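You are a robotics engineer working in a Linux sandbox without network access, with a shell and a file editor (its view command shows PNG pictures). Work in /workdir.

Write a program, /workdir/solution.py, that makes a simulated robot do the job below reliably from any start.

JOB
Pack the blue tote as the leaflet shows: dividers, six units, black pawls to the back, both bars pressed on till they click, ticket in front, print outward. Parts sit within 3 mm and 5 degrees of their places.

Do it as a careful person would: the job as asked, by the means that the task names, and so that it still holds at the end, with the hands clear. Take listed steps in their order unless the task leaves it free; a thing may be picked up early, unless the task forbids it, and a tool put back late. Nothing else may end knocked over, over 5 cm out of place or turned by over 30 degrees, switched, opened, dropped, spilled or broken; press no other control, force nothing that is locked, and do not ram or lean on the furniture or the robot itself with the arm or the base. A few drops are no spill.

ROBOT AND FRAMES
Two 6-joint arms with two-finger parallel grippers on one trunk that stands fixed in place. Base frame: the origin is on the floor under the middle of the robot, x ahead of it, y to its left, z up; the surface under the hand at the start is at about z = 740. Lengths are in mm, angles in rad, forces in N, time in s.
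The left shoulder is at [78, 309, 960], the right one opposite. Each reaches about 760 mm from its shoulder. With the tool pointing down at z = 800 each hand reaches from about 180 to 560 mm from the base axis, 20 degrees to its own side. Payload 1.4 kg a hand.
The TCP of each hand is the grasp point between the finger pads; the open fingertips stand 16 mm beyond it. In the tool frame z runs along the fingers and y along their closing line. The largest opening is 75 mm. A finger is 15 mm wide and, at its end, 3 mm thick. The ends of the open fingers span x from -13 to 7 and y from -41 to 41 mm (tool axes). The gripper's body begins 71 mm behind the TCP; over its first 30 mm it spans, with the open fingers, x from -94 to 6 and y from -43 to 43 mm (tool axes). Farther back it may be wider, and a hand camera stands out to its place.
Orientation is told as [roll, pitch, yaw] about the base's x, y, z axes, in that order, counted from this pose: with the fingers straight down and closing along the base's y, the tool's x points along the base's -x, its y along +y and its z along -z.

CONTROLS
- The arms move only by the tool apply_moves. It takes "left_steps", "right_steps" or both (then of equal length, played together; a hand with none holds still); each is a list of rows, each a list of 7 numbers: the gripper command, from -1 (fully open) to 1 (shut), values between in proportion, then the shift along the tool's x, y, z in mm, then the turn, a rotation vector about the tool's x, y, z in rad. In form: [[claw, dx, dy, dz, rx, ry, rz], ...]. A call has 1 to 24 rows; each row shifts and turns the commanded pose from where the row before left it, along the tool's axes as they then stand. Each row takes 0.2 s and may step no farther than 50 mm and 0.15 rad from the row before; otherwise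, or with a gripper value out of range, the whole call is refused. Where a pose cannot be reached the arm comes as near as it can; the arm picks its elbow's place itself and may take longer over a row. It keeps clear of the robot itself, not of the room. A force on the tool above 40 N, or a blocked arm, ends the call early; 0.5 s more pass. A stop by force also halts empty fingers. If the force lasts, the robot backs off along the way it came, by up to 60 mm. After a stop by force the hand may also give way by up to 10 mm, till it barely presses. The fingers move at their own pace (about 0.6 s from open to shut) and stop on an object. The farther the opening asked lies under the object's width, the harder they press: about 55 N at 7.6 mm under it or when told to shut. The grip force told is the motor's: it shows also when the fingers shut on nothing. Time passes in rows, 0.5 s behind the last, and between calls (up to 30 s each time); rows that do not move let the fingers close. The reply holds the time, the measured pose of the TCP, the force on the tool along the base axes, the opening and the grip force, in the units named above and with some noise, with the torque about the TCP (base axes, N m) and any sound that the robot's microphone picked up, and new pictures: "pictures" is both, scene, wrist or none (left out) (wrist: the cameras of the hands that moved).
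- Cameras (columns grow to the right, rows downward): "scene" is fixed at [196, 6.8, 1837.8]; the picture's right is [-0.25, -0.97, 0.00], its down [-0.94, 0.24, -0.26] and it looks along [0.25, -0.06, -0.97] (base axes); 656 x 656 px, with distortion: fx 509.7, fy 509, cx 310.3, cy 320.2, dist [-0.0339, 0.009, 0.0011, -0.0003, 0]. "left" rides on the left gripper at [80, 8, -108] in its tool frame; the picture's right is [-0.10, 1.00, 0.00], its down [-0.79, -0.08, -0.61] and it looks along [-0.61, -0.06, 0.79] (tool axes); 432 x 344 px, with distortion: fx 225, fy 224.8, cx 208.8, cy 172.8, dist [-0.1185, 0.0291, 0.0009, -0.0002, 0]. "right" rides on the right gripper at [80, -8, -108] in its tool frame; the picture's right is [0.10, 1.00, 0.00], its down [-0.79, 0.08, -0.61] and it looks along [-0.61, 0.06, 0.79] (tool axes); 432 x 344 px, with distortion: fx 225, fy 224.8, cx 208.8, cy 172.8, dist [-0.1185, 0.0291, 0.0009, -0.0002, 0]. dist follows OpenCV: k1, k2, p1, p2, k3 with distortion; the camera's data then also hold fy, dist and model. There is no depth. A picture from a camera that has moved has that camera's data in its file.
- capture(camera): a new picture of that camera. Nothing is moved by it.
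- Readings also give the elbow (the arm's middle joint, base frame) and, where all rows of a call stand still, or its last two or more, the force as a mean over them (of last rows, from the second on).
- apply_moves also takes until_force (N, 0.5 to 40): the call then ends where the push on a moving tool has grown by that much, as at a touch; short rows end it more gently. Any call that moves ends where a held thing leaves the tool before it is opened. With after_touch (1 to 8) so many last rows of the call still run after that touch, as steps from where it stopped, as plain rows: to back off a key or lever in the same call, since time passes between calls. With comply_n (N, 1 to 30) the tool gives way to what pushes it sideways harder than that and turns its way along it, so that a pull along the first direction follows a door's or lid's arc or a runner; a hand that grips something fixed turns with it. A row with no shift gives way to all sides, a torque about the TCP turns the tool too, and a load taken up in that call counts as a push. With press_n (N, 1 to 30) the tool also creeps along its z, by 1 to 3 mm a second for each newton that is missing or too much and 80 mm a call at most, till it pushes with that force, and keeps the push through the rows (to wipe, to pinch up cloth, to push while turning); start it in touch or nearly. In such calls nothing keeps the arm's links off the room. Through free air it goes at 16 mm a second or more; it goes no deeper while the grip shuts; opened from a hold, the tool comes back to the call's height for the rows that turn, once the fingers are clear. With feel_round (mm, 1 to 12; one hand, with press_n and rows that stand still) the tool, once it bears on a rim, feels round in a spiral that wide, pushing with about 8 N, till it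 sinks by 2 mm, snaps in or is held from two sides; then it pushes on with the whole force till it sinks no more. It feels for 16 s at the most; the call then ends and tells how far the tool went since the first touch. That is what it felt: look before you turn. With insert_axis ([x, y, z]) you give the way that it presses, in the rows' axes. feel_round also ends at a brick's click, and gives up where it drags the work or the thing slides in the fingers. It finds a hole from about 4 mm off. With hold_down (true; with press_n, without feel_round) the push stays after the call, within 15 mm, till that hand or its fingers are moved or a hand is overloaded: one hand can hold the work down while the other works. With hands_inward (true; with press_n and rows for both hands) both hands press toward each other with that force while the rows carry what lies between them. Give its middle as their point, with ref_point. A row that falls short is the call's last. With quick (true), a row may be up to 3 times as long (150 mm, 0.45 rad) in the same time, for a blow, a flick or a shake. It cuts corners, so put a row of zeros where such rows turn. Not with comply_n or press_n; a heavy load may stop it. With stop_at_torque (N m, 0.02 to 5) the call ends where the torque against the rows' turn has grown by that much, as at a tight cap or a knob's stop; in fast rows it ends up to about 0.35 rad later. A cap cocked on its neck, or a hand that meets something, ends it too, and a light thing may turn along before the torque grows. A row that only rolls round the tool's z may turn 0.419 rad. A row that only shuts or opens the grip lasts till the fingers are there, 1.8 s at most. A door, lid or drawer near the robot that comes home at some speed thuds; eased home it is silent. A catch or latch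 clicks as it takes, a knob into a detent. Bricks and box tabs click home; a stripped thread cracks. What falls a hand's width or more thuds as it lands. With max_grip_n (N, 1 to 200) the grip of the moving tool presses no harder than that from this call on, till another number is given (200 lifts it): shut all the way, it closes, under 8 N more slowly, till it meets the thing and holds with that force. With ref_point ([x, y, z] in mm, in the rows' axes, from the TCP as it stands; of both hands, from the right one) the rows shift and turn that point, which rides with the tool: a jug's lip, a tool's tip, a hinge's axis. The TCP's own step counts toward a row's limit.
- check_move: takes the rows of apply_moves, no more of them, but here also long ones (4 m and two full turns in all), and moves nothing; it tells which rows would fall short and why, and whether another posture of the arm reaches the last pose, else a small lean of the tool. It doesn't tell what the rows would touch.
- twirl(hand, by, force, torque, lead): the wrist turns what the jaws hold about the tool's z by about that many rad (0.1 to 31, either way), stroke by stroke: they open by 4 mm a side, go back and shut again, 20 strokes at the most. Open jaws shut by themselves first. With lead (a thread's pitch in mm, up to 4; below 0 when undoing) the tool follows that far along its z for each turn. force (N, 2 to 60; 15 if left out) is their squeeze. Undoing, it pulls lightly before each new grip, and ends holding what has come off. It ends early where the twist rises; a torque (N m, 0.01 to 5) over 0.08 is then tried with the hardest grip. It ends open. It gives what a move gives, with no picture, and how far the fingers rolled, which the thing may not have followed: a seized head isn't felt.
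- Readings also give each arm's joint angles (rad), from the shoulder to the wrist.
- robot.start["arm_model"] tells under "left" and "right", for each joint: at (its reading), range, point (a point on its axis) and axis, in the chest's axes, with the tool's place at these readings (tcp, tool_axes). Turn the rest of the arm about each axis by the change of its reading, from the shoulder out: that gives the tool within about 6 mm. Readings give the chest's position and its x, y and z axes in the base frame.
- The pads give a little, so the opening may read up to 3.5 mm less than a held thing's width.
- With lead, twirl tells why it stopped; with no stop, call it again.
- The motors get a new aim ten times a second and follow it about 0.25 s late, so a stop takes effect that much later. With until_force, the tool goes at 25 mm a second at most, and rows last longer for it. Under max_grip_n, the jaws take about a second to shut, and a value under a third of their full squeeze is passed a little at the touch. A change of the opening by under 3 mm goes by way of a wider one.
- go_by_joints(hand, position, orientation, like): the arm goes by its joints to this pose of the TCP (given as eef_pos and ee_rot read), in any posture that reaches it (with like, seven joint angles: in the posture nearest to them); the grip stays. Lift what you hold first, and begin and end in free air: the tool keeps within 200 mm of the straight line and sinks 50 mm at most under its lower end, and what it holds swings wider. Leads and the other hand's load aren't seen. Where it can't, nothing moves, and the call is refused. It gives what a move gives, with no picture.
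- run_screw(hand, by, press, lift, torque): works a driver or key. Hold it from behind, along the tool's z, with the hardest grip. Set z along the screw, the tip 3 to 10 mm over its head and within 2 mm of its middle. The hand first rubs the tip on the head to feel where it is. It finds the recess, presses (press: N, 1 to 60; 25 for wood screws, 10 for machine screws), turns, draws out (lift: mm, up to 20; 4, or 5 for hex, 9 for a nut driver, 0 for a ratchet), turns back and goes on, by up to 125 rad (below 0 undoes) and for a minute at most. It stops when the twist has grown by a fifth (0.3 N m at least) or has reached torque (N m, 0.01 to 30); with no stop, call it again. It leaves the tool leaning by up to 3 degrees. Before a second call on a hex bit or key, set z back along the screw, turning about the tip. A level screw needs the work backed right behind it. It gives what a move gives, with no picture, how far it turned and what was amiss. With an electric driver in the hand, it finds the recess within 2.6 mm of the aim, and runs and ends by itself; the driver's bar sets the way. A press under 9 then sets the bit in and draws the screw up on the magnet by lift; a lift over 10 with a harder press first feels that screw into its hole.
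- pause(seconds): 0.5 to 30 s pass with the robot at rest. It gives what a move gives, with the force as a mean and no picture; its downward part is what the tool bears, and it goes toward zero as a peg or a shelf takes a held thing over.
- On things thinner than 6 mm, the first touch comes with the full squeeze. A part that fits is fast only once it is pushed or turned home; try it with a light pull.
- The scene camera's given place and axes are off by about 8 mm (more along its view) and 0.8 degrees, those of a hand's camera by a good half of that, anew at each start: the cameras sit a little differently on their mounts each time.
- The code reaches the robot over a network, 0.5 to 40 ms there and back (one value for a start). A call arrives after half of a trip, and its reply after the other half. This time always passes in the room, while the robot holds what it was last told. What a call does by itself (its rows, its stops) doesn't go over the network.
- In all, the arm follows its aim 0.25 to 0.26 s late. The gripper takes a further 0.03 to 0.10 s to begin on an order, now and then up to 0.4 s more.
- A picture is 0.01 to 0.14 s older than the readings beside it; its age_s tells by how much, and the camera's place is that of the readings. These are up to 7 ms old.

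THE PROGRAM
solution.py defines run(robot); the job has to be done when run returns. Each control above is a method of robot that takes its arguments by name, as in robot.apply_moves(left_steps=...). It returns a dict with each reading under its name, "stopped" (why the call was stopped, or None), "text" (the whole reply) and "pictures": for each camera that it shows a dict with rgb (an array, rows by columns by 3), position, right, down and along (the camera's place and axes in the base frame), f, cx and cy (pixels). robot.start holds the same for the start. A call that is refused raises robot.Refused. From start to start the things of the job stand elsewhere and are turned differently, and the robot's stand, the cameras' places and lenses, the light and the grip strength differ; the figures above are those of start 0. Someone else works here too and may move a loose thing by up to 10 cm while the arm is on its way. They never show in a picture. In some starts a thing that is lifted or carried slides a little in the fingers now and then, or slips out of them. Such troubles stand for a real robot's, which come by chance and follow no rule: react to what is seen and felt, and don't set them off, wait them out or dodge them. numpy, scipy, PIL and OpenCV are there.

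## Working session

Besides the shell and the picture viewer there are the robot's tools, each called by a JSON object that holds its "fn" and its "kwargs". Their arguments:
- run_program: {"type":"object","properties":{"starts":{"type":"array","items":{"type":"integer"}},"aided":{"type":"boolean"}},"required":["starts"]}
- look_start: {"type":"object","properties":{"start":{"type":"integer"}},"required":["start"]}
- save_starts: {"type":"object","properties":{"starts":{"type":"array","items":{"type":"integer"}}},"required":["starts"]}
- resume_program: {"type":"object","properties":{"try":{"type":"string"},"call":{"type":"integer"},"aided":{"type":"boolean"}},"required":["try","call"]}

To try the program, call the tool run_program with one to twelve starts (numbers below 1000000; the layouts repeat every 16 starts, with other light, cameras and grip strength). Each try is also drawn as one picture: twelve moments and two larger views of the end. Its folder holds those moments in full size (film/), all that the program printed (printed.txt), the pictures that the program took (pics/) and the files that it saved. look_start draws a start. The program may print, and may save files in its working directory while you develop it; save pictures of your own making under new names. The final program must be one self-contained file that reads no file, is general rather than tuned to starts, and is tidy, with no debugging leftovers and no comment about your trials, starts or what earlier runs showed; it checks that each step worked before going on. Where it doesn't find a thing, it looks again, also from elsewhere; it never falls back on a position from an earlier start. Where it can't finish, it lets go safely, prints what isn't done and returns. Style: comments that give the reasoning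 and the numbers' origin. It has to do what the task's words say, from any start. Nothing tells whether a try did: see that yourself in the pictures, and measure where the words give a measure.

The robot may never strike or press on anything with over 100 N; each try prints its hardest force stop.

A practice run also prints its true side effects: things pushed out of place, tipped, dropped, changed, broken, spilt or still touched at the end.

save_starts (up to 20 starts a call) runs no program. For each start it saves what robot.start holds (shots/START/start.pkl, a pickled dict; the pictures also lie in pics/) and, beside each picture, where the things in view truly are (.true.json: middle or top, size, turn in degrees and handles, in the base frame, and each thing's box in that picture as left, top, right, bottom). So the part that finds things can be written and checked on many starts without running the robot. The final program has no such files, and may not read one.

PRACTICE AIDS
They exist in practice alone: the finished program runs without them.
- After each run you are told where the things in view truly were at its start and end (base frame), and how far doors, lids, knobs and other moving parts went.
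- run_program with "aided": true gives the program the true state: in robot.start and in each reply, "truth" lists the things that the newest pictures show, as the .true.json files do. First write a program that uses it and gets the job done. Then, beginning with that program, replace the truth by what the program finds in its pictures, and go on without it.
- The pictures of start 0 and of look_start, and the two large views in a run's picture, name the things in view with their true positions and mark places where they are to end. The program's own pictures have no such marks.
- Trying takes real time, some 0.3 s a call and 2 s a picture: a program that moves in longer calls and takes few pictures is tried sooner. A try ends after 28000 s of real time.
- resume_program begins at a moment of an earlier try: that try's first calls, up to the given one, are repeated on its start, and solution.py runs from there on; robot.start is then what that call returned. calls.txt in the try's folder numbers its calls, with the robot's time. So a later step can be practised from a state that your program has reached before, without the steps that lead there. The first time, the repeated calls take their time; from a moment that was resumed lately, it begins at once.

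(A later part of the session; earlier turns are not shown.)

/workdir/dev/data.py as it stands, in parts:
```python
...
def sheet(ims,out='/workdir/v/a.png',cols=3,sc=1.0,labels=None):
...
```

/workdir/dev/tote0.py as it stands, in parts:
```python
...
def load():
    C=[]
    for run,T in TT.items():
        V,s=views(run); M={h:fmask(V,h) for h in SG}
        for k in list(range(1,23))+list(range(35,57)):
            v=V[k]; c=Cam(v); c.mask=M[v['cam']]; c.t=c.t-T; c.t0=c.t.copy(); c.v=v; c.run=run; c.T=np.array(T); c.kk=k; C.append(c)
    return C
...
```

{"fn": "run_program", "kwargs": {"starts": [0,2,3,4,5,6,8,10,11,13,14,115], "aided": true}}

```text
start 0: the program ran to its end; ended at 499 s after 256 calls; force stops 0; side effects: none; picture: runs/015_start0/film.png
truly, at the start (base frame, mm): long divider middle [540.0, -353.0, 777.0], turned 0.0 degrees; short divider middle [575.0, -277.0, 777.0], turned 0.0 degrees; short divider middle [557.0, -307.0, 777.0], turned 0.0 degrees; finished ratchet unit middle [441.0, 126.0, 767.0], turned 11.0 degrees; finished ratchet unit middle [433.0, 240.0, 767.0], turned -7.0 degrees; finished ratchet unit middle [572.0, 143.0, 767.0], turned -178.0 degrees; finished ratchet unit middle [572.0, 259.0, 767.0], turned 0.0 degrees; finished ratchet unit middle [687.0, 137.0, 767.0], turned 0.0 degrees; finished ratchet unit middle [689.0, 245.0, 767.0], turned 180.0 degrees; lot ticket middle [428.0, -298.0, 789.0], turned -90.0 degrees; yellow stacking bar middle [540.0, -391.0, 753.0], turned -90.0 degrees; yellow stacking bar middle [540.0, -431.0, 753.0], turned -90.0 degrees; folded blue t-shirt middle [418.0, 503.0, 769.0], turned -89.0 degrees; folded blue t-shirt middle [425.0, 506.0,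 749.0], turned -91.0 degrees; jack board middle [404.0, -817.0, 755.0], turned -90.0 degrees
truly, at the end (base frame, mm): long divider middle [552.0, -85.0, 769.0], turned 90.0 degrees; short divider middle [552.0, -129.0, 769.0], turned 0.0 degrees; short divider middle [551.0, -40.0, 769.0], turned 0.0 degrees; finished ratchet unit middle [510.0, -177.0, 782.0], turned 174.0 degrees; finished ratchet unit middle [433.0, 240.0, 767.0], turned -7.0 degrees; finished ratchet unit middle [603.0, -173.0, 771.0], turned 180.0 degrees; finished ratchet unit middle [572.0, 259.0, 767.0], turned 0.0 degrees; finished ratchet unit middle [687.0, 137.0, 767.0], turned 0.0 degrees; finished ratchet unit middle [689.0, 245.0, 767.0], turned 180.0 degrees; lot ticket middle [428.0, -298.0, 789.0], turned -90.0 degrees; yellow stacking bar middle [540.0, -391.0, 753.0], turned -90.0 degrees; yellow stacking bar middle [540.0, -431.0, 753.0], turned -90.0 degrees; blue tote middle [552.0, -85.0, 772.0], turned -90.0 degrees; folded blue t-shirt middle [418.0, 503.0, 769.0], turned -89.0 degrees; folded blue t-shirt middle [425.0, 506.0, 749.0], turned -91.0 degrees; leaflet middle [792.0, -125.0, 873.0], turned -90.0 degrees
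RuntimeError: lost unit

start 2: the program ran to its end; ended at 848 s after 499 calls; force stops 0; side effects: none; picture: runs/015_start2/film.png
truly, at the start (base frame, mm): long divider middle [440.0, -303.0, 777.0], turned 0.0 degrees; short divider middle [475.0, -227.0, 777.0], turned 0.0 degrees; short divider middle [475.0, -250.0, 777.0], turned -1.0 degrees; finished ratchet unit middle [341.0, 177.0, 767.0], turned -12.0 degrees; finished ratchet unit middle [354.0, 287.0, 767.0], turned -1.0 degrees; finished ratchet unit middle [470.0, 197.0, 767.0], turned -179.0 degrees; finished ratchet unit middle [472.0, 302.0, 767.0], turned -4.0 degrees; finished ratchet unit middle [604.0, 193.0, 767.0], turned -3.0 degrees; finished ratchet unit middle [605.0, 304.0, 767.0], turned 168.0 degrees; lot ticket middle [328.0, -248.0, 789.0], turned -90.0 degrees; yellow stacking bar middle [440.0, -341.0, 753.0], turned -90.0 degrees; yellow stacking bar middle [440.0, -381.0, 753.0], turned -90.0 degrees; blue tote middle [452.0, -35.0, 772.0], turned -90.0 degrees; leaflet middle [697.0, -107.0, 873.0], turned -89.0 degrees; folded blue t-shirt middle [319.0, 553.0, 769.0], turned -89.0 degrees
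truly, at the end (base frame, mm): long divider middle [451.0, -35.0, 769.0], turned 90.0 degrees; short divider middle [452.0, -80.0, 769.0], turned 0.0 degrees; short divider middle [452.0, 9.0, 769.0], turned 0.0 degrees; finished ratchet unit middle [399.0, -35.0, 771.0], turned -179.0 degrees; finished ratchet unit middle [504.0, 54.0, 771.0], turned -180.0 degrees; finished ratchet unit middle [505.0, -122.0, 771.0], turned 180.0 degrees; finished ratchet unit middle [504.0, -34.0, 771.0], turned -180.0 degrees; finished ratchet unit middle [399.0, 54.0, 771.0], turned -180.0 degrees; finished ratchet unit middle [399.0, -123.0, 771.0], turned 180.0 degrees; lot ticket middle [344.0, -35.0, 791.0], turned -90.0 degrees; yellow stacking bar middle [452.0, -124.0, 805.0], turned -90.0 degrees; yellow stacking bar middle [452.0, 54.0, 805.0], turned -90.0 degrees; blue tote middle [452.0, -35.0, 772.0], turned -90.0 degrees; jack board middle [304.0, -767.0, 755.0], turned -90.0 degrees; jack board middle [370.0, -767.0, 755.0], turned -90.0 degrees; jack board middle [304.0, -827.0, 755.0], turned -90.0 degrees

start 3: the program ran to its end; ended at 345 s after 198 calls; force stops 0; side effects: finished unit2 is still touched; picture: runs/015_start3/film.png
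truly, at the start (base frame, mm): long divider middle [540.0, -303.0, 777.0], turned 0.0 degrees; short divider middle [574.0, -240.0, 777.0], turned 2.0 degrees; short divider middle [575.0, -265.0, 777.0], turned 0.0 degrees; finished ratchet unit middle [431.0, 193.0, 767.0], turned -1.0 degrees; finished ratchet unit middle [440.0, 297.0, 767.0], turned -12.0 degrees; finished ratchet unit middle [553.0, 181.0, 767.0], turned 179.0 degrees; finished ratchet unit middle [563.0, 292.0, 767.0], turned 6.0 degrees; finished ratchet unit middle [748.0, 194.0, 767.0], turned 5.0 degrees; finished ratchet unit middle [712.0, 303.0, 767.0], turned -175.0 degrees; lot ticket middle [428.0, -248.0, 789.0], turned -90.0 degrees; yellow stacking bar middle [540.0, -341.0, 753.0], turned -90.0 degrees; yellow stacking bar middle [540.0, -381.0, 753.0], turned -90.0 degrees; folded blue t-shirt middle [419.0, 553.0, 769.0], turned -89.0 degrees; folded blue t-shirt middle [426.0, 556.0, 749.0], turned -91.0 degrees; blue tote middle [552.0, -35.0, 772.0], turned -90.0 degrees
truly, at the end (base frame, mm): long divider middle [552.0, -35.0, 769.0], turned 90.0 degrees; short divider middle [552.0, -80.0, 769.0], turned 0.0 degrees; short divider middle [552.0, 10.0, 769.0], turned 0.0 degrees; finished ratchet unit middle [431.0, 193.0, 767.0], turned -1.0 degrees; finished ratchet unit middle [440.0, 297.0, 767.0], turned -12.0 degrees; finished ratchet unit middle [499.0, -124.0, 855.0], turned 180.0 degrees; finished ratchet unit middle [563.0, 292.0, 767.0], turned 6.0 degrees; finished ratchet unit middle [748.0, 194.0, 767.0], turned 5.0 degrees; finished ratchet unit middle [605.0, -122.0, 771.0], turned -179.0 degrees; lot ticket middle [428.0, -248.0, 789.0], turned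 -90.0 degrees; yellow stacking bar middle [540.0, -341.0, 753.0], turned -90.0 degrees; yellow stacking bar middle [540.0, -381.0, 753.0], turned -90.0 degrees; blue tote middle [552.0, -35.0, 772.0], turned -90.0 degrees; leaflet middle [792.0, -75.0, 873.0], turned -90.0 degrees; jack board middle [404.0, -767.0, 755.0], turned -90.0 degrees; jack board middle [470.0, -767.0, 755.0], turned -90.0 degrees
<run_path>.Trouble: the unit is not seen in the hand

start 4: the program ran to its end; ended at 795 s after 465 calls; force stops 0; side effects: none; picture: runs/015_start4/film.png
truly, at the start (base frame, mm): long divider middle [490.0, -253.0, 777.0], turned 0.0 degrees; short divider middle [525.0, -177.0, 777.0], turned 0.0 degrees; short divider middle [500.0, -226.0, 777.0], turned -3.0 degrees; finished ratchet unit middle [380.0, 237.0, 767.0], turned 5.0 degrees; finished ratchet unit middle [403.0, 348.0, 767.0], turned 0.0 degrees; finished ratchet unit middle [501.0, 224.0, 767.0], turned -168.0 degrees; finished ratchet unit middle [516.0, 328.0, 767.0], turned 6.0 degrees; finished ratchet unit middle [653.0, 241.0, 767.0], turned -5.0 degrees; finished ratchet unit middle [684.0, 361.0, 767.0], turned -175.0 degrees; lot ticket middle [378.0, -198.0, 789.0], turned -90.0 degrees; yellow stacking bar middle [490.0, -291.0, 753.0], turned -90.0 degrees; yellow stacking bar middle [490.0, -331.0, 753.0], turned -90.0 degrees; blue tote middle [502.0, 15.0, 772.0], turned -90.0 degrees; folded blue t-shirt middle [369.0, 603.0, 769.0], turned -89.0 degrees; leaflet middle [742.0, -25.0, 873.0], turned -90.0 degrees; folded blue t-shirt middle [376.0, 606.0, 749.0], turned -91.0 degrees
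truly, at the end (base frame, mm): long divider middle [496.0, 14.0, 769.0], turned 92.0 degrees; short divider middle [497.0, -30.0, 769.0], turned 2.0 degrees; short divider middle [494.0, 59.0, 769.0], turned 2.0 degrees; finished ratchet unit middle [546.0, 105.0, 771.0], turned -177.0 degrees; finished ratchet unit middle [449.0, -74.0, 771.0], turned -178.0 degrees; finished ratchet unit middle [556.0, -76.0, 771.0], turned -179.0 degrees; finished ratchet unit middle [444.0, 12.0, 771.0], turned -177.0 degrees; finished ratchet unit middle [440.0, 101.0, 771.0], turned -177.0 degrees; finished ratchet unit middle [552.0, 16.0, 771.0], turned -179.0 degrees; lot ticket middle [388.0, 11.0, 791.0], turned -88.0 degrees; yellow stacking bar middle [499.0, -74.0, 805.0], turned -88.0 degrees; yellow stacking bar middle [492.0, 104.0, 805.0], turned -88.0 degrees; jack board middle [354.0, -717.0, 755.0], turned -90.0 degrees; blue tote middle [496.0, 15.0, 772.0], turned -88.0 degrees; jack board middle [420.0, -717.0, 755.0], turned -90.0 degrees; jack board middle [354.0, -777.0, 755.0], turned -90.0 degrees

start 5: the program ran to its end; ended at 338 s after 188 calls; force stops 0; side effects: long divider is still touched; picture: runs/015_start5/film.png
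truly, at the start (base frame, mm): long divider middle [440.0, -203.0, 777.0], turned 0.0 degrees; short divider middle [475.0, -127.0, 777.0], turned 0.0 degrees; short divider middle [475.0, -165.0, 777.0], turned 0.0 degrees; finished ratchet unit middle [338.0, 292.0, 767.0], turned 2.0 degrees; finished ratchet unit middle [342.0, 397.0, 767.0], turned -7.0 degrees; finished ratchet unit middle [461.0, 279.0, 767.0], turned -160.0 degrees; finished ratchet unit middle [459.0, 390.0, 767.0], turned 1.0 degrees; finished ratchet unit middle [587.0, 287.0, 767.0], turned 0.0 degrees; finished ratchet unit middle [686.0, 387.0, 767.0], turned 171.0 degrees; lot ticket middle [328.0, -148.0, 789.0], turned -90.0 degrees; yellow stacking bar middle [440.0, -241.0, 753.0], turned -90.0 degrees; yellow stacking bar middle [440.0, -281.0, 753.0], turned -90.0 degrees; blue tote middle [452.0, 65.0, 772.0], turned -90.0 degrees; jack board middle [304.0, -667.0, 755.0], turned -90.0 degrees; jack board middle [370.0, -667.0, 755.0], turned -90.0 degrees; jack board middle [436.0, -667.0, 755.0], turned -90.0 degrees
truly, at the end (base frame, mm): long divider middle [444.0, 67.0, 887.0], turned 91.0 degrees; short divider middle [475.0, -127.0, 777.0], turned 0.0 degrees; short divider middle [475.0, -165.0, 777.0], turned 0.0 degrees; finished ratchet unit middle [338.0, 292.0, 767.0], turned 2.0 degrees; finished ratchet unit middle [342.0, 397.0, 767.0], turned -7.0 degrees; finished ratchet unit middle [461.0, 279.0, 767.0], turned -160.0 degrees; finished ratchet unit middle [459.0, 390.0, 767.0], turned 1.0 degrees; finished ratchet unit middle [587.0, 287.0, 767.0], turned 0.0 degrees; finished ratchet unit middle [686.0, 387.0, 767.0], turned 171.0 degrees; lot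 ticket middle [328.0, -148.0, 789.0], turned -90.0 degrees; yellow stacking bar middle [440.0, -241.0, 753.0], turned -90.0 degrees; yellow stacking bar middle [440.0, -281.0, 753.0], turned -90.0 degrees; blue tote middle [430.0, 42.0, 772.0], turned -90.0 degrees; leaflet middle [692.0, 25.0, 873.0], turned -90.0 degrees
<run_path>.Trouble: the long divider does not go in

start 6: the program ran to its end; ended at 194 s after 86 calls; force stops 0; side effects: none; picture: runs/015_start6/film.png
truly, at the start (base frame, mm): long divider middle [490.0, -303.0, 777.0], turned 0.0 degrees; short divider middle [525.0, -227.0, 777.0], turned 0.0 degrees; short divider middle [506.0, -253.0, 777.0], turned -1.0 degrees; finished ratchet unit middle [402.0, 175.0, 767.0], turned -1.0 degrees; finished ratchet unit middle [382.0, 287.0, 767.0], turned 12.0 degrees; finished ratchet unit middle [516.0, 180.0, 767.0], turned -178.0 degrees; finished ratchet unit middle [518.0, 298.0, 767.0], turned 5.0 degrees; finished ratchet unit middle [650.0, 194.0, 767.0], turned 5.0 degrees; finished ratchet unit middle [676.0, 306.0, 767.0], turned 165.0 degrees; lot ticket middle [378.0, -248.0, 789.0], turned -90.0 degrees; yellow stacking bar middle [490.0, -341.0, 753.0], turned -90.0 degrees; yellow stacking bar middle [490.0, -381.0, 753.0], turned -90.0 degrees; folded blue t-shirt middle [369.0, 553.0, 769.0], turned -89.0 degrees; folded blue t-shirt middle [376.0, 556.0, 749.0], turned -91.0 degrees; jack board middle [354.0, -767.0, 755.0], turned -90.0 degrees; jack board middle [420.0, -767.0, 755.0], turned -90.0 degrees
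truly, at the end (base frame, mm): long divider middle [502.0, -34.0, 769.0], turned 90.0 degrees; short divider middle [525.0, -227.0, 777.0], turned 0.0 degrees; short divider middle [506.0, -253.0, 777.0], turned -1.0 degrees; finished ratchet unit middle [402.0, 175.0, 767.0], turned -1.0 degrees; finished ratchet unit middle [382.0, 287.0, 767.0], turned 12.0 degrees; finished ratchet unit middle [516.0, 180.0, 767.0], turned -178.0 degrees; finished ratchet unit middle [518.0, 298.0, 767.0], turned 5.0 degrees; finished ratchet unit middle [650.0, 194.0, 767.0], turned 5.0 degrees; finished ratchet unit middle [676.0, 306.0, 767.0], turned 165.0 degrees; lot ticket middle [378.0, -248.0, 789.0], turned -90.0 degrees; yellow stacking bar middle [490.0, -341.0, 753.0], turned -90.0 degrees; yellow stacking bar middle [490.0, -381.0, 753.0], turned -90.0 degrees; blue tote middle [502.0, -35.0, 772.0], turned -90.0 degrees; folded blue t-shirt middle [369.0, 553.0, 769.0], turned -89.0 degrees; folded blue t-shirt middle [376.0, 556.0, 749.0], turned -91.0 degrees; leaflet middle [742.0, -75.0, 873.0], turned -90.0 degrees
RuntimeError: lost short divider

start 8: the program ran to its end; ended at 569 s after 281 calls; force stops 0; side effects: none; picture: runs/015_start8/film.png
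truly, at the start (base frame, mm): long divider middle [490.0, -203.0, 777.0], turned 0.0 degrees; short divider middle [526.0, -140.0, 777.0], turned 3.0 degrees; short divider middle [525.0, -165.0, 777.0], turned 0.0 degrees; finished ratchet unit middle [400.0, 284.0, 767.0], turned 3.0 degrees; finished ratchet unit middle [390.0, 388.0, 767.0], turned -6.0 degrees; finished ratchet unit middle [509.0, 288.0, 767.0], turned -180.0 degrees; finished ratchet unit middle [505.0, 406.0, 767.0], turned 9.0 degrees; finished ratchet unit middle [692.0, 293.0, 767.0], turned 4.0 degrees; finished ratchet unit middle [653.0, 395.0, 767.0], turned 174.0 degrees; lot ticket middle [378.0, -148.0, 789.0], turned -90.0 degrees; yellow stacking bar middle [490.0, -241.0, 753.0], turned -90.0 degrees; yellow stacking bar middle [490.0, -281.0, 753.0], turned -90.0 degrees; jack board middle [354.0, -667.0, 755.0], turned -90.0 degrees; jack board middle [420.0, -667.0, 755.0], turned -90.0 degrees; blue tote middle [502.0, 65.0, 772.0], turned -90.0 degrees; jack board middle [354.0, -727.0, 755.0], turned -90.0 degrees
truly, at the end (base frame, mm): long divider middle [502.0, 61.0, 769.0], turned 91.0 degrees; short divider middle [502.0, 106.0, 769.0], turned 1.0 degrees; short divider middle [502.0, 17.0, 769.0], turned 1.0 degrees; finished ratchet unit middle [550.0, 54.0, 779.0], turned 175.0 degrees; finished ratchet unit middle [450.0, -27.0, 771.0], turned -180.0 degrees; finished ratchet unit middle [554.0, -27.0, 771.0], turned -180.0 degrees; finished ratchet unit middle [505.0, 406.0, 767.0], turned 9.0 degrees; finished ratchet unit middle [692.0, 293.0, 767.0], turned 4.0 degrees; finished ratchet unit middle [653.0, 395.0, 767.0], turned 174.0 degrees; lot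 ticket middle [378.0, -148.0, 789.0], turned -90.0 degrees; yellow stacking bar middle [490.0, -241.0, 753.0], turned -90.0 degrees; yellow stacking bar middle [490.0, -281.0, 753.0], turned -90.0 degrees; blue tote middle [502.0, 62.0, 772.0], turned -89.0 degrees; leaflet middle [742.0, 25.0, 873.0], turned -90.0 degrees; jack board middle [354.0, -667.0, 755.0], turned -90.0 degrees; jack board middle [420.0, -667.0, 755.0], turned -90.0 degrees
RuntimeError: lost unit

start 10: the program ran to its end; ended at 220 s after 93 calls; force stops 0; side effects: none; picture: runs/015_start10/film.png
truly, at the start (base frame, mm): long divider middle [540.0, -203.0, 777.0], turned 0.0 degrees; short divider middle [575.0, -127.0, 777.0], turned 0.0 degrees; short divider middle [566.0, -181.0, 777.0], turned -1.0 degrees; finished ratchet unit middle [444.0, 271.0, 767.0], turned 3.0 degrees; finished ratchet unit middle [434.0, 374.0, 767.0], turned -7.0 degrees; finished ratchet unit middle [570.0, 276.0, 767.0], turned -177.0 degrees; finished ratchet unit middle [545.0, 407.0, 767.0], turned -1.0 degrees; finished ratchet unit middle [687.0, 287.0, 767.0], turned 0.0 degrees; finished ratchet unit middle [715.0, 391.0, 767.0], turned 171.0 degrees; lot ticket middle [428.0, -148.0, 789.0], turned -90.0 degrees; yellow stacking bar middle [540.0, -241.0, 753.0], turned -90.0 degrees; yellow stacking bar middle [540.0, -281.0, 753.0], turned -90.0 degrees; blue tote middle [552.0, 65.0, 772.0], turned -90.0 degrees; jack board middle [404.0, -667.0, 755.0], turned -90.0 degrees; jack board middle [470.0, -667.0, 755.0], turned -90.0 degrees; jack board middle [404.0, -727.0, 755.0], turned -90.0 degrees
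truly, at the end (base frame, mm): long divider middle [552.0, 66.0, 769.0], turned 90.0 degrees; short divider middle [575.0, -127.0, 777.0], turned 0.0 degrees; short divider middle [566.0, -181.0, 777.0], turned -1.0 degrees; finished ratchet unit middle [444.0, 271.0, 767.0], turned 3.0 degrees; finished ratchet unit middle [434.0, 374.0, 767.0], turned -7.0 degrees; finished ratchet unit middle [570.0, 276.0, 767.0], turned -177.0 degrees; finished ratchet unit middle [545.0, 407.0, 767.0], turned -1.0 degrees; finished ratchet unit middle [687.0, 287.0, 767.0], turned 0.0 degrees; finished ratchet unit middle [715.0, 391.0, 767.0], turned 171.0 degrees; lot ticket middle [428.0, -148.0, 789.0], turned -90.0 degrees; yellow stacking bar middle [540.0, -241.0, 753.0], turned -90.0 degrees; yellow stacking bar middle [540.0, -281.0, 753.0], turned -90.0 degrees; blue tote middle [551.0, 65.0, 772.0], turned -90.0 degrees; folded blue t-shirt middle [419.0, 653.0, 769.0], turned -89.0 degrees; folded blue t-shirt middle [426.0, 656.0, 749.0], turned -91.0 degrees; leaflet middle [792.0, 25.0, 873.0], turned -90.0 degrees
RuntimeError: lost short divider

start 11: the program ran to its end; ended at 844 s after 506 calls; force stops 0; side effects: none; picture: runs/015_start11/film.png
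truly, at the start (base frame, mm): long divider middle [540.0, -253.0, 777.0], turned 0.0 degrees; short divider middle [575.0, -177.0, 777.0], turned 0.0 degrees; short divider middle [570.0, -211.0, 777.0], turned -4.0 degrees; finished ratchet unit middle [425.0, 238.0, 767.0], turned -7.0 degrees; finished ratchet unit middle [442.0, 361.0, 767.0], turned -3.0 degrees; finished ratchet unit middle [552.0, 234.0, 767.0], turned 168.0 degrees; finished ratchet unit middle [573.0, 354.0, 767.0], turned 6.0 degrees; finished ratchet unit middle [687.0, 237.0, 767.0], turned 0.0 degrees; finished ratchet unit middle [701.0, 362.0, 767.0], turned 177.0 degrees; lot ticket middle [428.0, -198.0, 789.0], turned -90.0 degrees; yellow stacking bar middle [540.0, -291.0, 753.0], turned -90.0 degrees; yellow stacking bar middle [540.0, -331.0, 753.0], turned -90.0 degrees; blue tote middle [552.0, 15.0, 772.0], turned -90.0 degrees; jack board middle [404.0, -717.0, 755.0], turned -90.0 degrees; jack board middle [470.0, -717.0, 755.0], turned -90.0 degrees; jack board middle [404.0, -777.0, 755.0], turned -90.0 degrees
truly, at the end (base frame, mm): long divider middle [552.0, 15.0, 769.0], turned 90.0 degrees; short divider middle [552.0, -29.0, 769.0], turned 0.0 degrees; short divider middle [552.0, 60.0, 769.0], turned 0.0 degrees; finished ratchet unit middle [604.0, 15.0, 771.0], turned -179.0 degrees; finished ratchet unit middle [604.0, 106.0, 771.0], turned -179.0 degrees; finished ratchet unit middle [499.0, -74.0, 771.0], turned -180.0 degrees; finished ratchet unit middle [501.0, 15.0, 771.0], turned -180.0 degrees; finished ratchet unit middle [499.0, 105.0, 771.0], turned -180.0 degrees; finished ratchet unit middle [604.0, -73.0, 771.0], turned -179.0 degrees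; lot ticket middle [444.0, 15.0, 791.0], turned -90.0 degrees; yellow stacking bar middle [552.0, -74.0, 805.0], turned -90.0 degrees; yellow stacking bar middle [552.0, 104.0, 805.0], turned -90.0 degrees; folded blue t-shirt middle [419.0, 603.0, 769.0], turned -89.0 degrees; folded blue t-shirt middle [426.0, 606.0, 749.0], turned -91.0 degrees; jack board middle [404.0, -717.0, 755.0], turned -90.0 degrees; jack board middle [470.0, -717.0, 755.0], turned -90.0 degrees

start 13: the program ran to its end; ended at 310 s after 139 calls; force stops 0; side effects: none; picture: runs/015_start13/film.png
truly, at the start (base frame, mm): long divider middle [390.0, -153.0, 777.0], turned 0.0 degrees; short divider middle [425.0, -77.0, 777.0], turned 0.0 degrees; short divider middle [411.0, -123.0, 777.0], turned 1.0 degrees; finished ratchet unit middle [306.0, 329.0, 767.0], turned 0.0 degrees; finished ratchet unit middle [283.0, 432.0, 767.0], turned -17.0 degrees; finished ratchet unit middle [427.0, 333.0, 767.0], turned 175.0 degrees; finished ratchet unit middle [416.0, 446.0, 767.0], turned 18.0 degrees; finished ratchet unit middle [548.0, 342.0, 767.0], turned 6.0 degrees; finished ratchet unit middle [550.0, 449.0, 767.0], turned 166.0 degrees; lot ticket middle [278.0, -98.0, 789.0], turned -90.0 degrees; yellow stacking bar middle [390.0, -191.0, 753.0], turned -90.0 degrees; yellow stacking bar middle [390.0, -231.0, 753.0], turned -90.0 degrees; folded blue t-shirt middle [269.0, 703.0, 769.0], turned -89.0 degrees; blue tote middle [402.0, 115.0, 772.0], turned -90.0 degrees; folded blue t-shirt middle [276.0, 706.0, 749.0], turned -91.0 degrees; leaflet middle [642.0, 75.0, 873.0], turned -90.0 degrees
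truly, at the end (base frame, mm): long divider middle [401.0, 115.0, 769.0], turned 90.0 degrees; short divider middle [401.0, 159.0, 769.0], turned 0.0 degrees; short divider middle [411.0, -123.0, 777.0], turned 1.0 degrees; finished ratchet unit middle [306.0, 329.0, 767.0], turned 0.0 degrees; finished ratchet unit middle [283.0, 432.0, 767.0], turned -17.0 degrees; finished ratchet unit middle [427.0, 333.0, 767.0], turned 175.0 degrees; finished ratchet unit middle [416.0, 446.0, 767.0], turned 18.0 degrees; finished ratchet unit middle [548.0, 342.0, 767.0], turned 6.0 degrees; finished ratchet unit middle [550.0, 449.0, 767.0], turned 166.0 degrees; lot ticket middle [278.0, -98.0, 789.0], turned -90.0 degrees; yellow stacking bar middle [390.0, -191.0, 753.0], turned -90.0 degrees; yellow stacking bar middle [390.0, -231.0, 753.0], turned -90.0 degrees; blue tote middle [402.0, 115.0, 772.0], turned -90.0 degrees; folded blue t-shirt middle [269.0, 703.0, 769.0], turned -89.0 degrees; folded blue t-shirt middle [276.0, 706.0, 749.0], turned -91.0 degrees; leaflet middle [642.0, 75.0, 873.0], turned -90.0 degrees
RuntimeError: lost short divider

start 14: the program ran to its end; ended at 353 s after 208 calls; force stops 0; side effects: short divider0 is still touched; picture: runs/015_start14/film.png
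truly, at the start (base frame, mm): long divider middle [540.0, -353.0, 777.0], turned 0.0 degrees; short divider middle [565.0, -289.0, 777.0], turned -2.0 degrees; short divider middle [575.0, -315.0, 777.0], turned 0.0 degrees; finished ratchet unit middle [434.0, 132.0, 767.0], turned 13.0 degrees; finished ratchet unit middle [429.0, 247.0, 767.0], turned -20.0 degrees; finished ratchet unit middle [565.0, 135.0, 767.0], turned 168.0 degrees; finished ratchet unit middle [560.0, 257.0, 767.0], turned 5.0 degrees; finished ratchet unit middle [704.0, 145.0, 767.0], turned 4.0 degrees; finished ratchet unit middle [725.0, 254.0, 767.0], turned -170.0 degrees; lot ticket middle [428.0, -298.0, 789.0], turned -90.0 degrees; yellow stacking bar middle [540.0, -391.0, 753.0], turned -90.0 degrees; yellow stacking bar middle [540.0, -431.0, 753.0], turned -90.0 degrees; folded blue t-shirt middle [418.0, 503.0, 769.0], turned -89.0 degrees; folded blue t-shirt middle [425.0, 506.0, 749.0], turned -91.0 degrees; jack board middle [404.0, -817.0, 755.0], turned -90.0 degrees
truly, at the end (base frame, mm): long divider middle [530.0, -91.0, 769.0], turned 91.0 degrees; short divider middle [545.0, -41.0, 873.0], turned 1.0 degrees; short divider middle [575.0, -315.0, 777.0], turned 0.0 degrees; finished ratchet unit middle [434.0, 132.0, 767.0], turned 13.0 degrees; finished ratchet unit middle [429.0, 247.0, 767.0], turned -20.0 degrees; finished ratchet unit middle [565.0, 135.0, 767.0], turned 168.0 degrees; finished ratchet unit middle [560.0, 257.0, 767.0], turned 5.0 degrees; finished ratchet unit middle [704.0, 145.0, 767.0], turned 4.0 degrees; finished ratchet unit middle [725.0, 254.0, 767.0], turned -170.0 degrees; lot ticket middle [428.0, -298.0, 789.0],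 turned -90.0 degrees; yellow stacking bar middle [540.0, -391.0, 753.0], turned -90.0 degrees; yellow stacking bar middle [540.0, -431.0, 753.0], turned -90.0 degrees; blue tote middle [531.0, -91.0, 772.0], turned -89.0 degrees; leaflet middle [792.0, -125.0, 873.0], turned -90.0 degrees; folded blue t-shirt middle [418.0, 503.0, 769.0], turned -89.0 degrees; folded blue t-shirt middle [425.0, 506.0, 749.0], turned -91.0 degrees
<run_path>.Trouble: the short divider does not go in

start 115: the program ran to its end; ended at 672 s after 389 calls; force stops 0; side effects: finished unit4 is still touched; picture: runs/015_start115/film.png
truly, at the start (base frame, mm): long divider middle [540.0, -303.0, 777.0], turned 0.0 degrees; short divider middle [574.0, -240.0, 777.0], turned 2.0 degrees; short divider middle [575.0, -265.0, 777.0], turned 0.0 degrees; finished ratchet unit middle [431.0, 193.0, 767.0], turned -1.0 degrees; finished ratchet unit middle [440.0, 297.0, 767.0], turned -12.0 degrees; finished ratchet unit middle [553.0, 181.0, 767.0], turned 179.0 degrees; finished ratchet unit middle [563.0, 292.0, 767.0], turned 6.0 degrees; finished ratchet unit middle [748.0, 194.0, 767.0], turned 5.0 degrees; finished ratchet unit middle [712.0, 303.0, 767.0], turned -175.0 degrees; lot ticket middle [428.0, -248.0, 789.0], turned -90.0 degrees; yellow stacking bar middle [540.0, -341.0, 753.0], turned -90.0 degrees; yellow stacking bar middle [540.0, -381.0, 753.0], turned -90.0 degrees; folded blue t-shirt middle [419.0, 553.0, 769.0], turned -89.0 degrees; folded blue t-shirt middle [426.0, 556.0, 749.0], turned -91.0 degrees; jack board middle [404.0, -767.0, 755.0], turned -90.0 degrees
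truly, at the end (base frame, mm): long divider middle [552.0, -34.0, 769.0], turned 90.0 degrees; short divider middle [553.0, -79.0, 769.0], turned 0.0 degrees; short divider middle [552.0, 10.0, 769.0], turned 0.0 degrees; finished ratchet unit middle [604.0, -35.0, 771.0], turned -180.0 degrees; finished ratchet unit middle [605.0, 54.0, 771.0], turned -180.0 degrees; finished ratchet unit middle [499.0, -124.0, 771.0], turned -180.0 degrees; finished ratchet unit middle [500.0, -33.0, 771.0], turned -180.0 degrees; finished ratchet unit middle [442.0, 296.0, 855.0], turned -44.0 degrees; finished ratchet unit middle [603.0, -123.0, 771.0], turned -178.0 degrees; lot ticket middle [428.0, -248.0, 789.0], turned -90.0 degrees; yellow stacking bar middle [540.0, -341.0, 753.0], turned -90.0 degrees; yellow stacking bar middle [540.0, -381.0, 753.0], turned -90.0 degrees; folded blue t-shirt middle [419.0, 553.0, 769.0], turned -89.0 degrees; folded blue t-shirt middle [426.0, 556.0, 749.0], turned -91.0 degrees; blue tote middle [552.0, -35.0, 772.0], turned -90.0 degrees; jack board middle [404.0, -767.0, 755.0], turned -90.0 degrees
<run_path>.Trouble: the unit is not seen in the hand
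```

```bash
cd /workdir; for s in 0 2 3 4 5 6 8 10 11 13 14 115; do echo "== $s $(tail -1 runs/015_start$s/log.txt | cut -c1-60)"; grep -E "TROUBLE|SEARCH|FOUND|TRUTHS|robot:" runs/015_start$s/log.txt | grep -v "heard: snap" | cut -c1-190 | awk '{k=$0; sub(/^\[[^]]*\]/,"",k); if(k!=p) print; p=k}' | head -7; done
```

```text
== 0 [256 499s] real 672.750566482544 cpu 87.103495223
[218 383s] TROUBLE a unit is not seen where it was set down
[218 383s] SEARCH unit [ 498.  -177.4  744.2] r[ 0.  -0.  -0.2]
[256 499s] TRUTHS [([510.0, -177.0, 782.0], 174.0, 26), ([433.0, 240.0, 767.0], -7.0, 0), ([603.0, -173.0, 771.0], 180.0, 0), ([572.0, 259.0, 767.0], 0.0, 0), ([687.0, 137.0, 767.0], 0.0, 0)
    try: _search(j,part); P('FOUND',fmt(part.frame)); truth(j,part)
== 2 [499 848s] real 1065.90722322464 cpu 97.235656261
[86 192s] TROUBLE the short divider is not seen in the hand
== 3 [198 328s] real 563.3597395420074 cpu 75.684657582
[151 282s] TROUBLE the unit is not seen in the hand
== 4 [465 795s] real 991.6306850910187 cpu 102.816452575
[97 207s] TROUBLE the short divider does not go in
[172 305s] TROUBLE the unit is not where it was
[172 305s] SEARCH unit [504.4 223.9 740.1] r[ 0.  -0.  11.8]
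[174 311s] FOUND [566.4 203.9 740. ] r[ 0.  0. 15.]
== 5 [188 338s] real 586.3808379173279 cpu 83.040908919
[76 168s] TROUBLE the long divider does not go in
== 6 [86 194s] real 321.3246400356293 cpu 35.295510791
[69 154s] TROUBLE the short divider is not where it was
[69 154s] SEARCH short divider [ 515.5 -283.   751.8] r[ 0.1 -0.   1.9]
[86 194s] TRUTHS [([525.0, -227.0, 777.0], 0.0, 0), ([506.0, -253.0, 777.0], -1.0, 0)]
    try: _search(j,part); P('FOUND',fmt(part.frame)); truth(j,part)
== 8 [281 569s] real 747.6535918712616 cpu 95.428681359
[247 469s] TROUBLE a unit is not seen where it was set down
[247 469s] SEARCH unit [556.   60.8 743.6] r[-0.1 -0.2  0.5]
[281 569s] TRUTHS [([550.0, 54.0, 779.0], 175.0, 38), ([450.0, -27.0, 771.0], -180.0, 0), ([554.0, -27.0, 771.0], -180.0, 0), ([505.0, 406.0, 767.0], 9.0, 0), ([692.0, 293.0, 767.0], 4.0, 0)
    try: _search(j,part); P('FOUND',fmt(part.frame)); truth(j,part)
== 10 [93 220s] real 371.19752287864685 cpu 44.360676926
[75 175s] TROUBLE the short divider is not where it was
[75 175s] SEARCH short divider [ 555.9 -130.9  752. ] r[ 0.  -0.  -0.1]
[93 220s] TRUTHS [([575.0, -127.0, 777.0], 0.0, 0), ([566.0, -181.0, 777.0], -1.0, 0)]
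    try: _search(j,part); P('FOUND',fmt(part.frame)); truth(j,part)
== 11 [506 844s] real 1055.9168384075165 cpu 86.091234327
[452 775s] TROUBLE the ticket does not go in
== 13 [139 310s] real 452.54865193367004 cpu 53.341808251
[119 261s] TROUBLE the short divider is not where it was
[119 261s] SEARCH short divider [ 410.  -128.1  751.9] r[-0.   0.   0.6]
[139 310s] TRUTHS [([401.0, 159.0, 769.0], 0.0, 0), ([411.0, -123.0, 777.0], 1.0, 0)]
    try: _search(j,part); P('FOUND',fmt(part.frame)); truth(j,part)
== 14 [208 353s] real 581.7498795986176 cpu 73.796365877
[106 204s] TROUBLE the short divider does not go in
== 115 [389 660s] real 855.7698101997375 cpu 95.142218866
[373 654s] TROUBLE the unit is not seen in the hand
```

```bash
cd /workdir; for s in 6 10 13; do echo == $s; sed -n '/choose/,/PICK/p' runs/015_start$s/log.txt | head -12 | cut -c1-150; grep -B1 -m1 choose runs/015_start$s/log.txt | head -1; grep -B5 -m1 TROUBLE runs/015_start$s/log.txt | cut -c1-150; done
```

```text
== 6
[28 81s] choose short divider True [ 523.1 -228.2  752. ] r[-0.   0.   0.1]
[28 81s] choose short divider True [ 514.4 -283.7  752. ] r[ 0.  -0.   1.8]
[31 92s] see#28 True rack:0.96 tote:0.73 long:0.88 ticket:0.85 bar:0.92 doubt 2.7
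[31 92s] see#29 False short:0.55 doubt 6.4 [ 0.  0. -0.] r[ 0. -0. -0.]
[31 92s] see#30 False short:0.25 doubt 7.8 [ 0.  0. -0.] r[-0. -0. -0.]
[31 92s] PICK right long divider [ 487.7 -303.7] 0 tip [-10.    0.   30.2] lean 20
[28 81s] see#27 True rack:0.96 tote:0.84 long:0.88 ticket:0.60 bar:0.82 bar:0.86 doubt 5.9
[66 148s] see#40 True long:0.83 tote:0.91 doubt 1.7
[66 148s] INSERTED True
[66 148s] TRUTH long divider [502.0, -34.0, 769.0] 90.0 0 [744.0, 794.0] tote ([502.0, -35.0], -90.0) | est [0.2 0.2 5.8] r[-0.2  0.1 90.1]
[66 148s] PICK right short divider [ 515.5 -283. ] 2 tip [-20.    0.   30.2] lean 20
[69 154s] see#41 False short:0.30 tote:0.80 rack:0.82 doubt 3.3 [0. 0. 0.] r[-0. -0.  0.]
[69 154s] TROUBLE the short divider is not where it was
== 10
[26 80s] choose short divider True [ 557.1 -132.2  752. ] r[ 0.  -0.  -0.1]
[26 80s] choose short divider True [ 563.1 -184.3  752. ] r[ 0.  -0.  -1.6]
[29 95s] see#28 True rack:0.87 tote:0.74 long:0.83 ticket:0.82 bar:0.94 doubt 2.7
[29 95s] see#29 False short:0.24 doubt 7.3 [ 0.  0. -0.] r[-0. -0. -0.]
[29 95s] see#30 True short:0.87 doubt 8.4 [1.2 0.8 0. ] r[-0.  -0.   0.4]
[29 95s] PICK right long divider [ 536.9 -204. ] 0 tip [-10.   0.  33.] lean 50
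[26 80s] see#27 True rack:0.90 tote:0.83 long:0.81 ticket:0.66 bar:0.79 bar:0.84 doubt 6.1
[72 168s] see#40 True long:0.88 tote:0.66 doubt 2.2
[72 168s] INSERTED True
[72 168s] TRUTH long divider [552.0, 66.0, 769.0] 90.0 0 [744.0, 794.0] tote ([551.0, 65.0], -90.0) | est [0.  0.3 5.7] r[-0.4 -0.3 89.9]
[72 168s] PICK right short divider [ 555.9 -130.9] 0 tip [-20.    0.   32.6] lean 45
[75 175s] see#41 False short:0.43 tote:0.67 rack:0.93 doubt 3.5 [0. 0. 0.] r[ 0. -0. -0.]
[75 175s] TROUBLE the short divider is not where it was
== 13
[35 108s] choose short divider True [ 408.3 -128.6  752. ] r[-0.   0.   0.5]
[35 108s] choose short divider True [424.8 -82.1 752. ] r[-0.   0.  -0.3]
[38 120s] see#31 True rack:1.00 tote:0.85 long:0.79 ticket:0.83 bar:0.87 bar:1.00 doubt 2.8
[38 120s] see#32 True short:0.84 doubt 10.2 [ 1.  -0.  -0.1] r[0. 0. 0.]
[38 120s] see#33 True short:0.62 doubt 6.2 [-0.6  0.  -0.1] r[-0.   0.  -0.1]
[38 120s] PICK right long divider [ 387.5 -157.6] -1 tip [-10.    0.   30.2] lean 20
[35 108s] see#30 True rack:0.87 tote:0.94 long:0.93 ticket:0.56 bar:0.82 bar:0.85 doubt 5.8
[116 255s] see#55 True short:0.78 tote:0.82 doubt 1.8
[116 255s] INSERTED True
[116 255s] TRUTH short divider [401.0, 159.0, 769.0] 0.0 0 [744.0, 794.0] tote ([402.0, 115.0], -90.0) | est [-0.  43.9  6.3] r[ 0.2 -0.3  0. ]
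[116 255s] PICK right short divider [ 410.  -128.1] 1 tip [20.   0.  29.7] lean 15
[119 261s] see#56 False short:0.49 tote:0.86 rack:0.91 doubt 3.2 [-0.  0. -0.] r[-0. -0. -0.]
[119 261s] TROUBLE the short divider is not where it was
```

```bash
cd /workdir/dev; python - <<'E'
import cv2,numpy as np
from data import sheet
ims=[];lab=[]
for s,ns in ((6,(27,30,41)),(10,(27,29,41)),(13,(30,32,56))):
    for n in ns:
        im=cv2.imread(f'/workdir/runs/015_start{s}/ov/{n:03d}.jpg')[...,::-1]; ims.append(cv2.resize(im,None,fx=.6,fy=.6,interpolation=cv2.INTER_AREA)); lab.append(f'{s}:{n}')
sheet(ims,cols=3,labels=lab)
E
```

```text
(no output)
```

View /workdir/v/a.png

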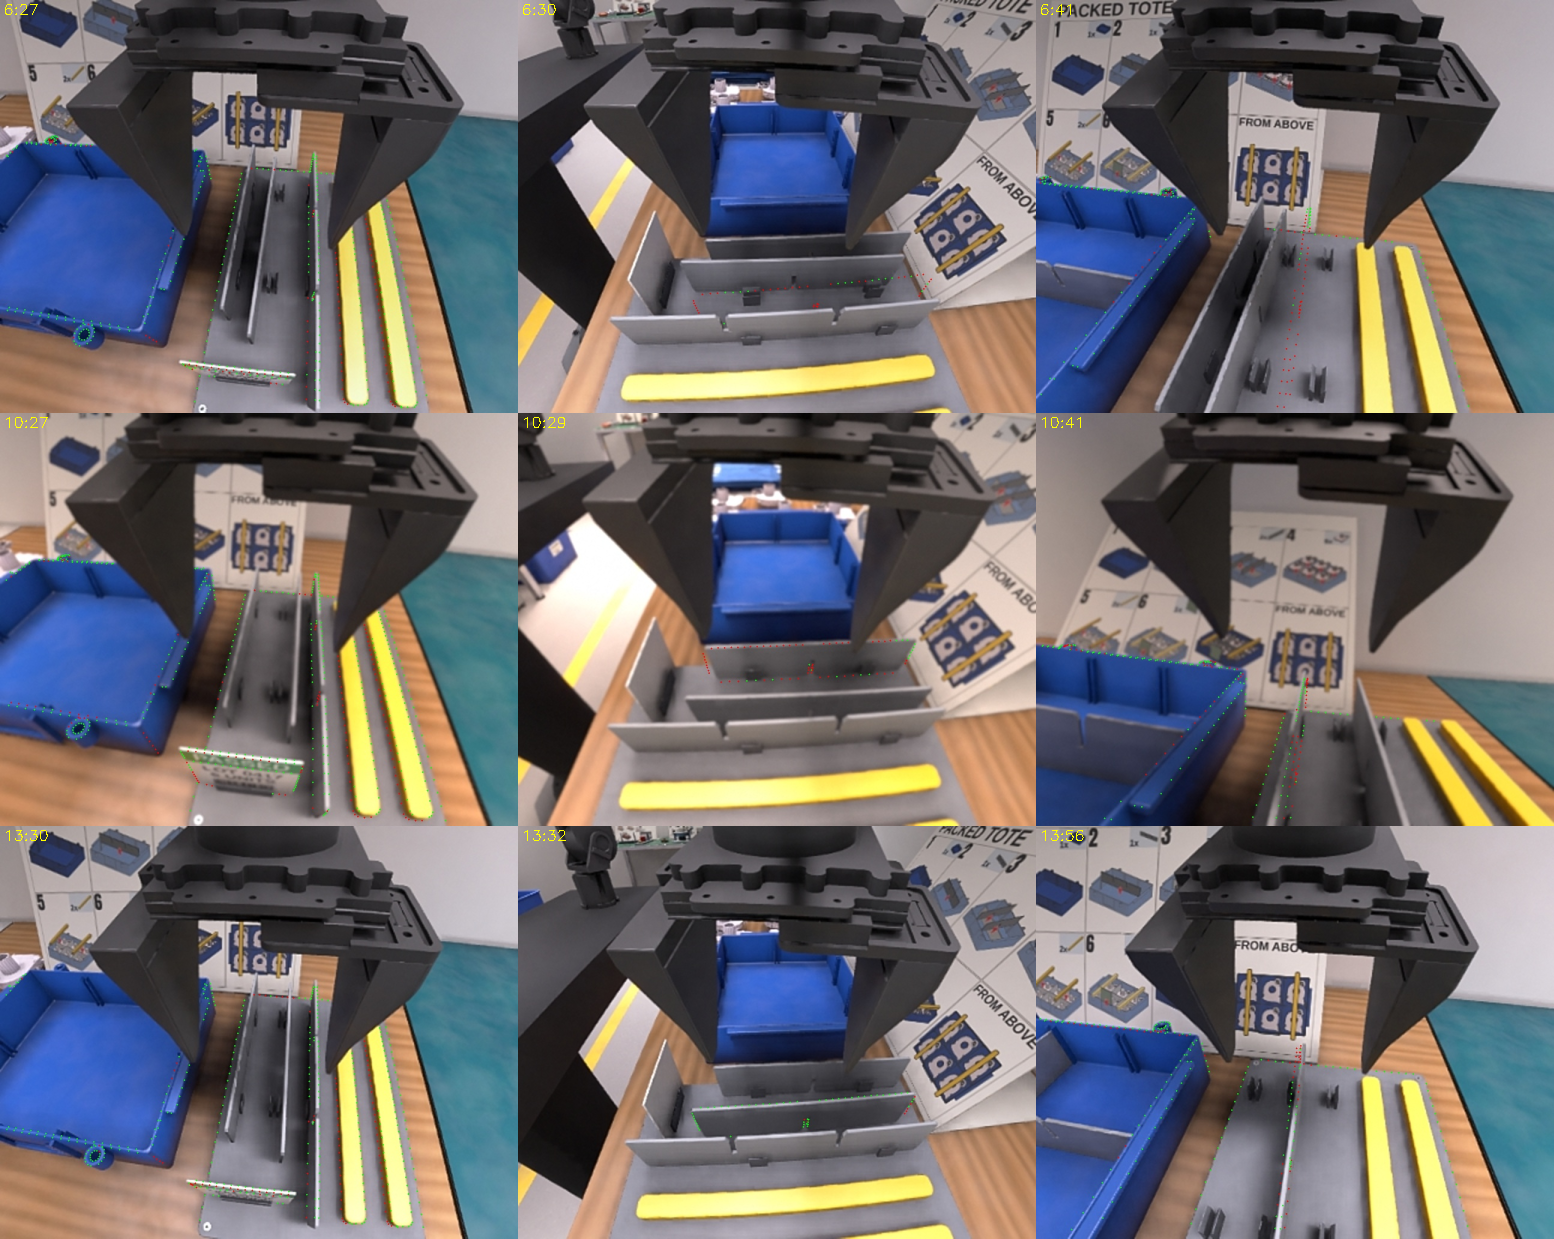

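```bash
cd /workdir; cat > dev/tr.py <<'E'
import sys,pickle,glob,numpy as np
# tr.py run name : changes of the truth of things with that name
L=pickle.load(open(glob.glob(f'/workdir/runs/{sys.argv[1]}')[0]+'/log.pkl','rb')); last=None; c=0; lo,hi=(int(sys.argv[3]),int(sys.argv[4])) if len(sys.argv)>3 else (0,9999)
for n,k,r in L[1:]:
    if n=='note': continue
    c+=1; t=[(*[int(v) for v in x['centre']],int(x['yaw']),x['tilt']) for x in r.get('truth') or [] if sys.argv[2] in x['name']]
    if t and lo<=c<=hi:
        new=[x for x in t if not last or x not in last]
        if new: print(c,new)
    last=t or last
E
python dev/tr.py 015_start5 tote | head -12; sed -n '/PICK right long/,/TROUBLE/p' runs/015_start5/log.txt | sed -n '9,34p' | cut -c1-150
```

```text
1 [(452, 65, 772, -90, 0)]
56 [(451, 64, 772, -90, 0)]
60 [(448, 61, 773, -90, 0)]
61 [(448, 62, 773, -90, 0)]
62 [(449, 62, 772, -90, 0)]
66 [(446, 60, 772, -90, 0)]
70 [(446, 60, 773, -90, 0)]
71 [(446, 60, 772, -90, 0)]
75 [(445, 58, 773, -90, 0)]
76 [(438, 52, 799, -90, 2)]
77 [(430, 42, 772, -90, 0)]
[42 117s]   width 2.0
[45 129s] see#34 True long:0.72 tote:0.71 doubt 3.0
[46 129s] see#35 True long:0.85 tote:0.87 doubt 1.8
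[46 129s]   load [ 2.2  0.8 88.4] r[ 0.1 -1.  90. ] inhand [ 0.1 -0.1  1.1 -0.1 -0.2 -0.1]
[47 132s]   move right by [  0.    1.4 -19.7] err [-2.1 -1.7 -7.7] r[-0.6  0.8 -0.1] F [ 4.3  3.7 -0.7] 
[48 132s] see#36 True long:0.73 tote:0.71 doubt 1.0
[49 132s] see#37 True long:0.85 tote:0.89 doubt 1.1
[49 132s]   load [-1.2 -0.5 59. ] r[-0.  -0.1 89.9] inhand [-0.4 -0.2  1.5 -0.1 -0.1 -0.1]
[50 134s]   aim True in 1: 1.9 -> [ 0.5  0.1 -0.   0.5  0.1  0.  -0.   0.1 -0. ]
[51 135s]   land 1 err [-0.8 -0.8 -1.  -1.  -0.8 -0.6] F [ 1.9  1.6 -0.5] 
[52 137s]   move right by [  0.8   0.7 -14. ] err [0.9 1.1 3.1] r[ 0.3 -0.3  0. ] F [2.3 2.1 0. ] 
[53 139s]   move right by [ -0.9  -1.1 -13.9] err [1.3 1.3 7. ] r[ 0.5 -0.6 -0. ] F [4.4 3.5 2.6] 
[53 139s]   threaded [ 1.7  1.7 35.5  1.7  1.7 33.6] F [4.4 3.5 2.6]
[54 139s] see#38 True long:0.78 tote:0.75 doubt 1.3
[55 139s] see#39 True long:0.90 tote:0.81 doubt 0.9
[55 139s]   load [ 0.8  2.3 40.5] r[ 0.1 -0.9 90. ] inhand [-1.4 -0.2  0.5 -0.1 -0.2 -0.1]
[56 142s]   move right by [-0.5 -1.9  8.4] err [ 0.1  1.2 -1.7] r[ 0.1 -0.   0.1] F [1.  1.6 0. ] 
[57 144s]   move right by [ -0.1  -1.2 -14. ] err [0.6 1.7 6.4] r[ 0.4 -0.2  0.1] F [4.1 1.9 3. ] 
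[57 144s]   threaded [ 0.6  2.  36.3  0.8  2.  34.8] F [4.1 1.9 3. ]
[58 144s] see#40 True long:0.81 tote:0.76 doubt 1.3
[59 144s] see#41 True long:0.90 tote:0.81 doubt 0.9
[59 144s]   load [ 0.6  1.9 39.3] r[ 0.2 -0.5 90. ] inhand [-0.9 -0.2  0.7 -0.1 -0.3 -0.1]
[60 146s]   move right by [-0.5 -0.4  8. ] err [-1.  -0.9 -5.2] r[-0.1  0.4  0.1] F [-0.7 -0.8 -1.6] 
[61 148s]   move right by [ 1.   0.9 -0. ] err [-0.4 -0.3 -0.2] r[0.1 0.2 0. ] F [ 0.2 -0.3 -1.2] 
[62 150s]   move right by [  0.4   0.3 -13.8] err [ 0.1  0.3 10.7] r[0.1 0.  0. ] F [ 0.3 -0.3  2.3] 
[62 150s]   threaded [-0.1  0.3 34.9 -0.   0.3 34.5] F [ 0.3 -0.3  2.3]
```

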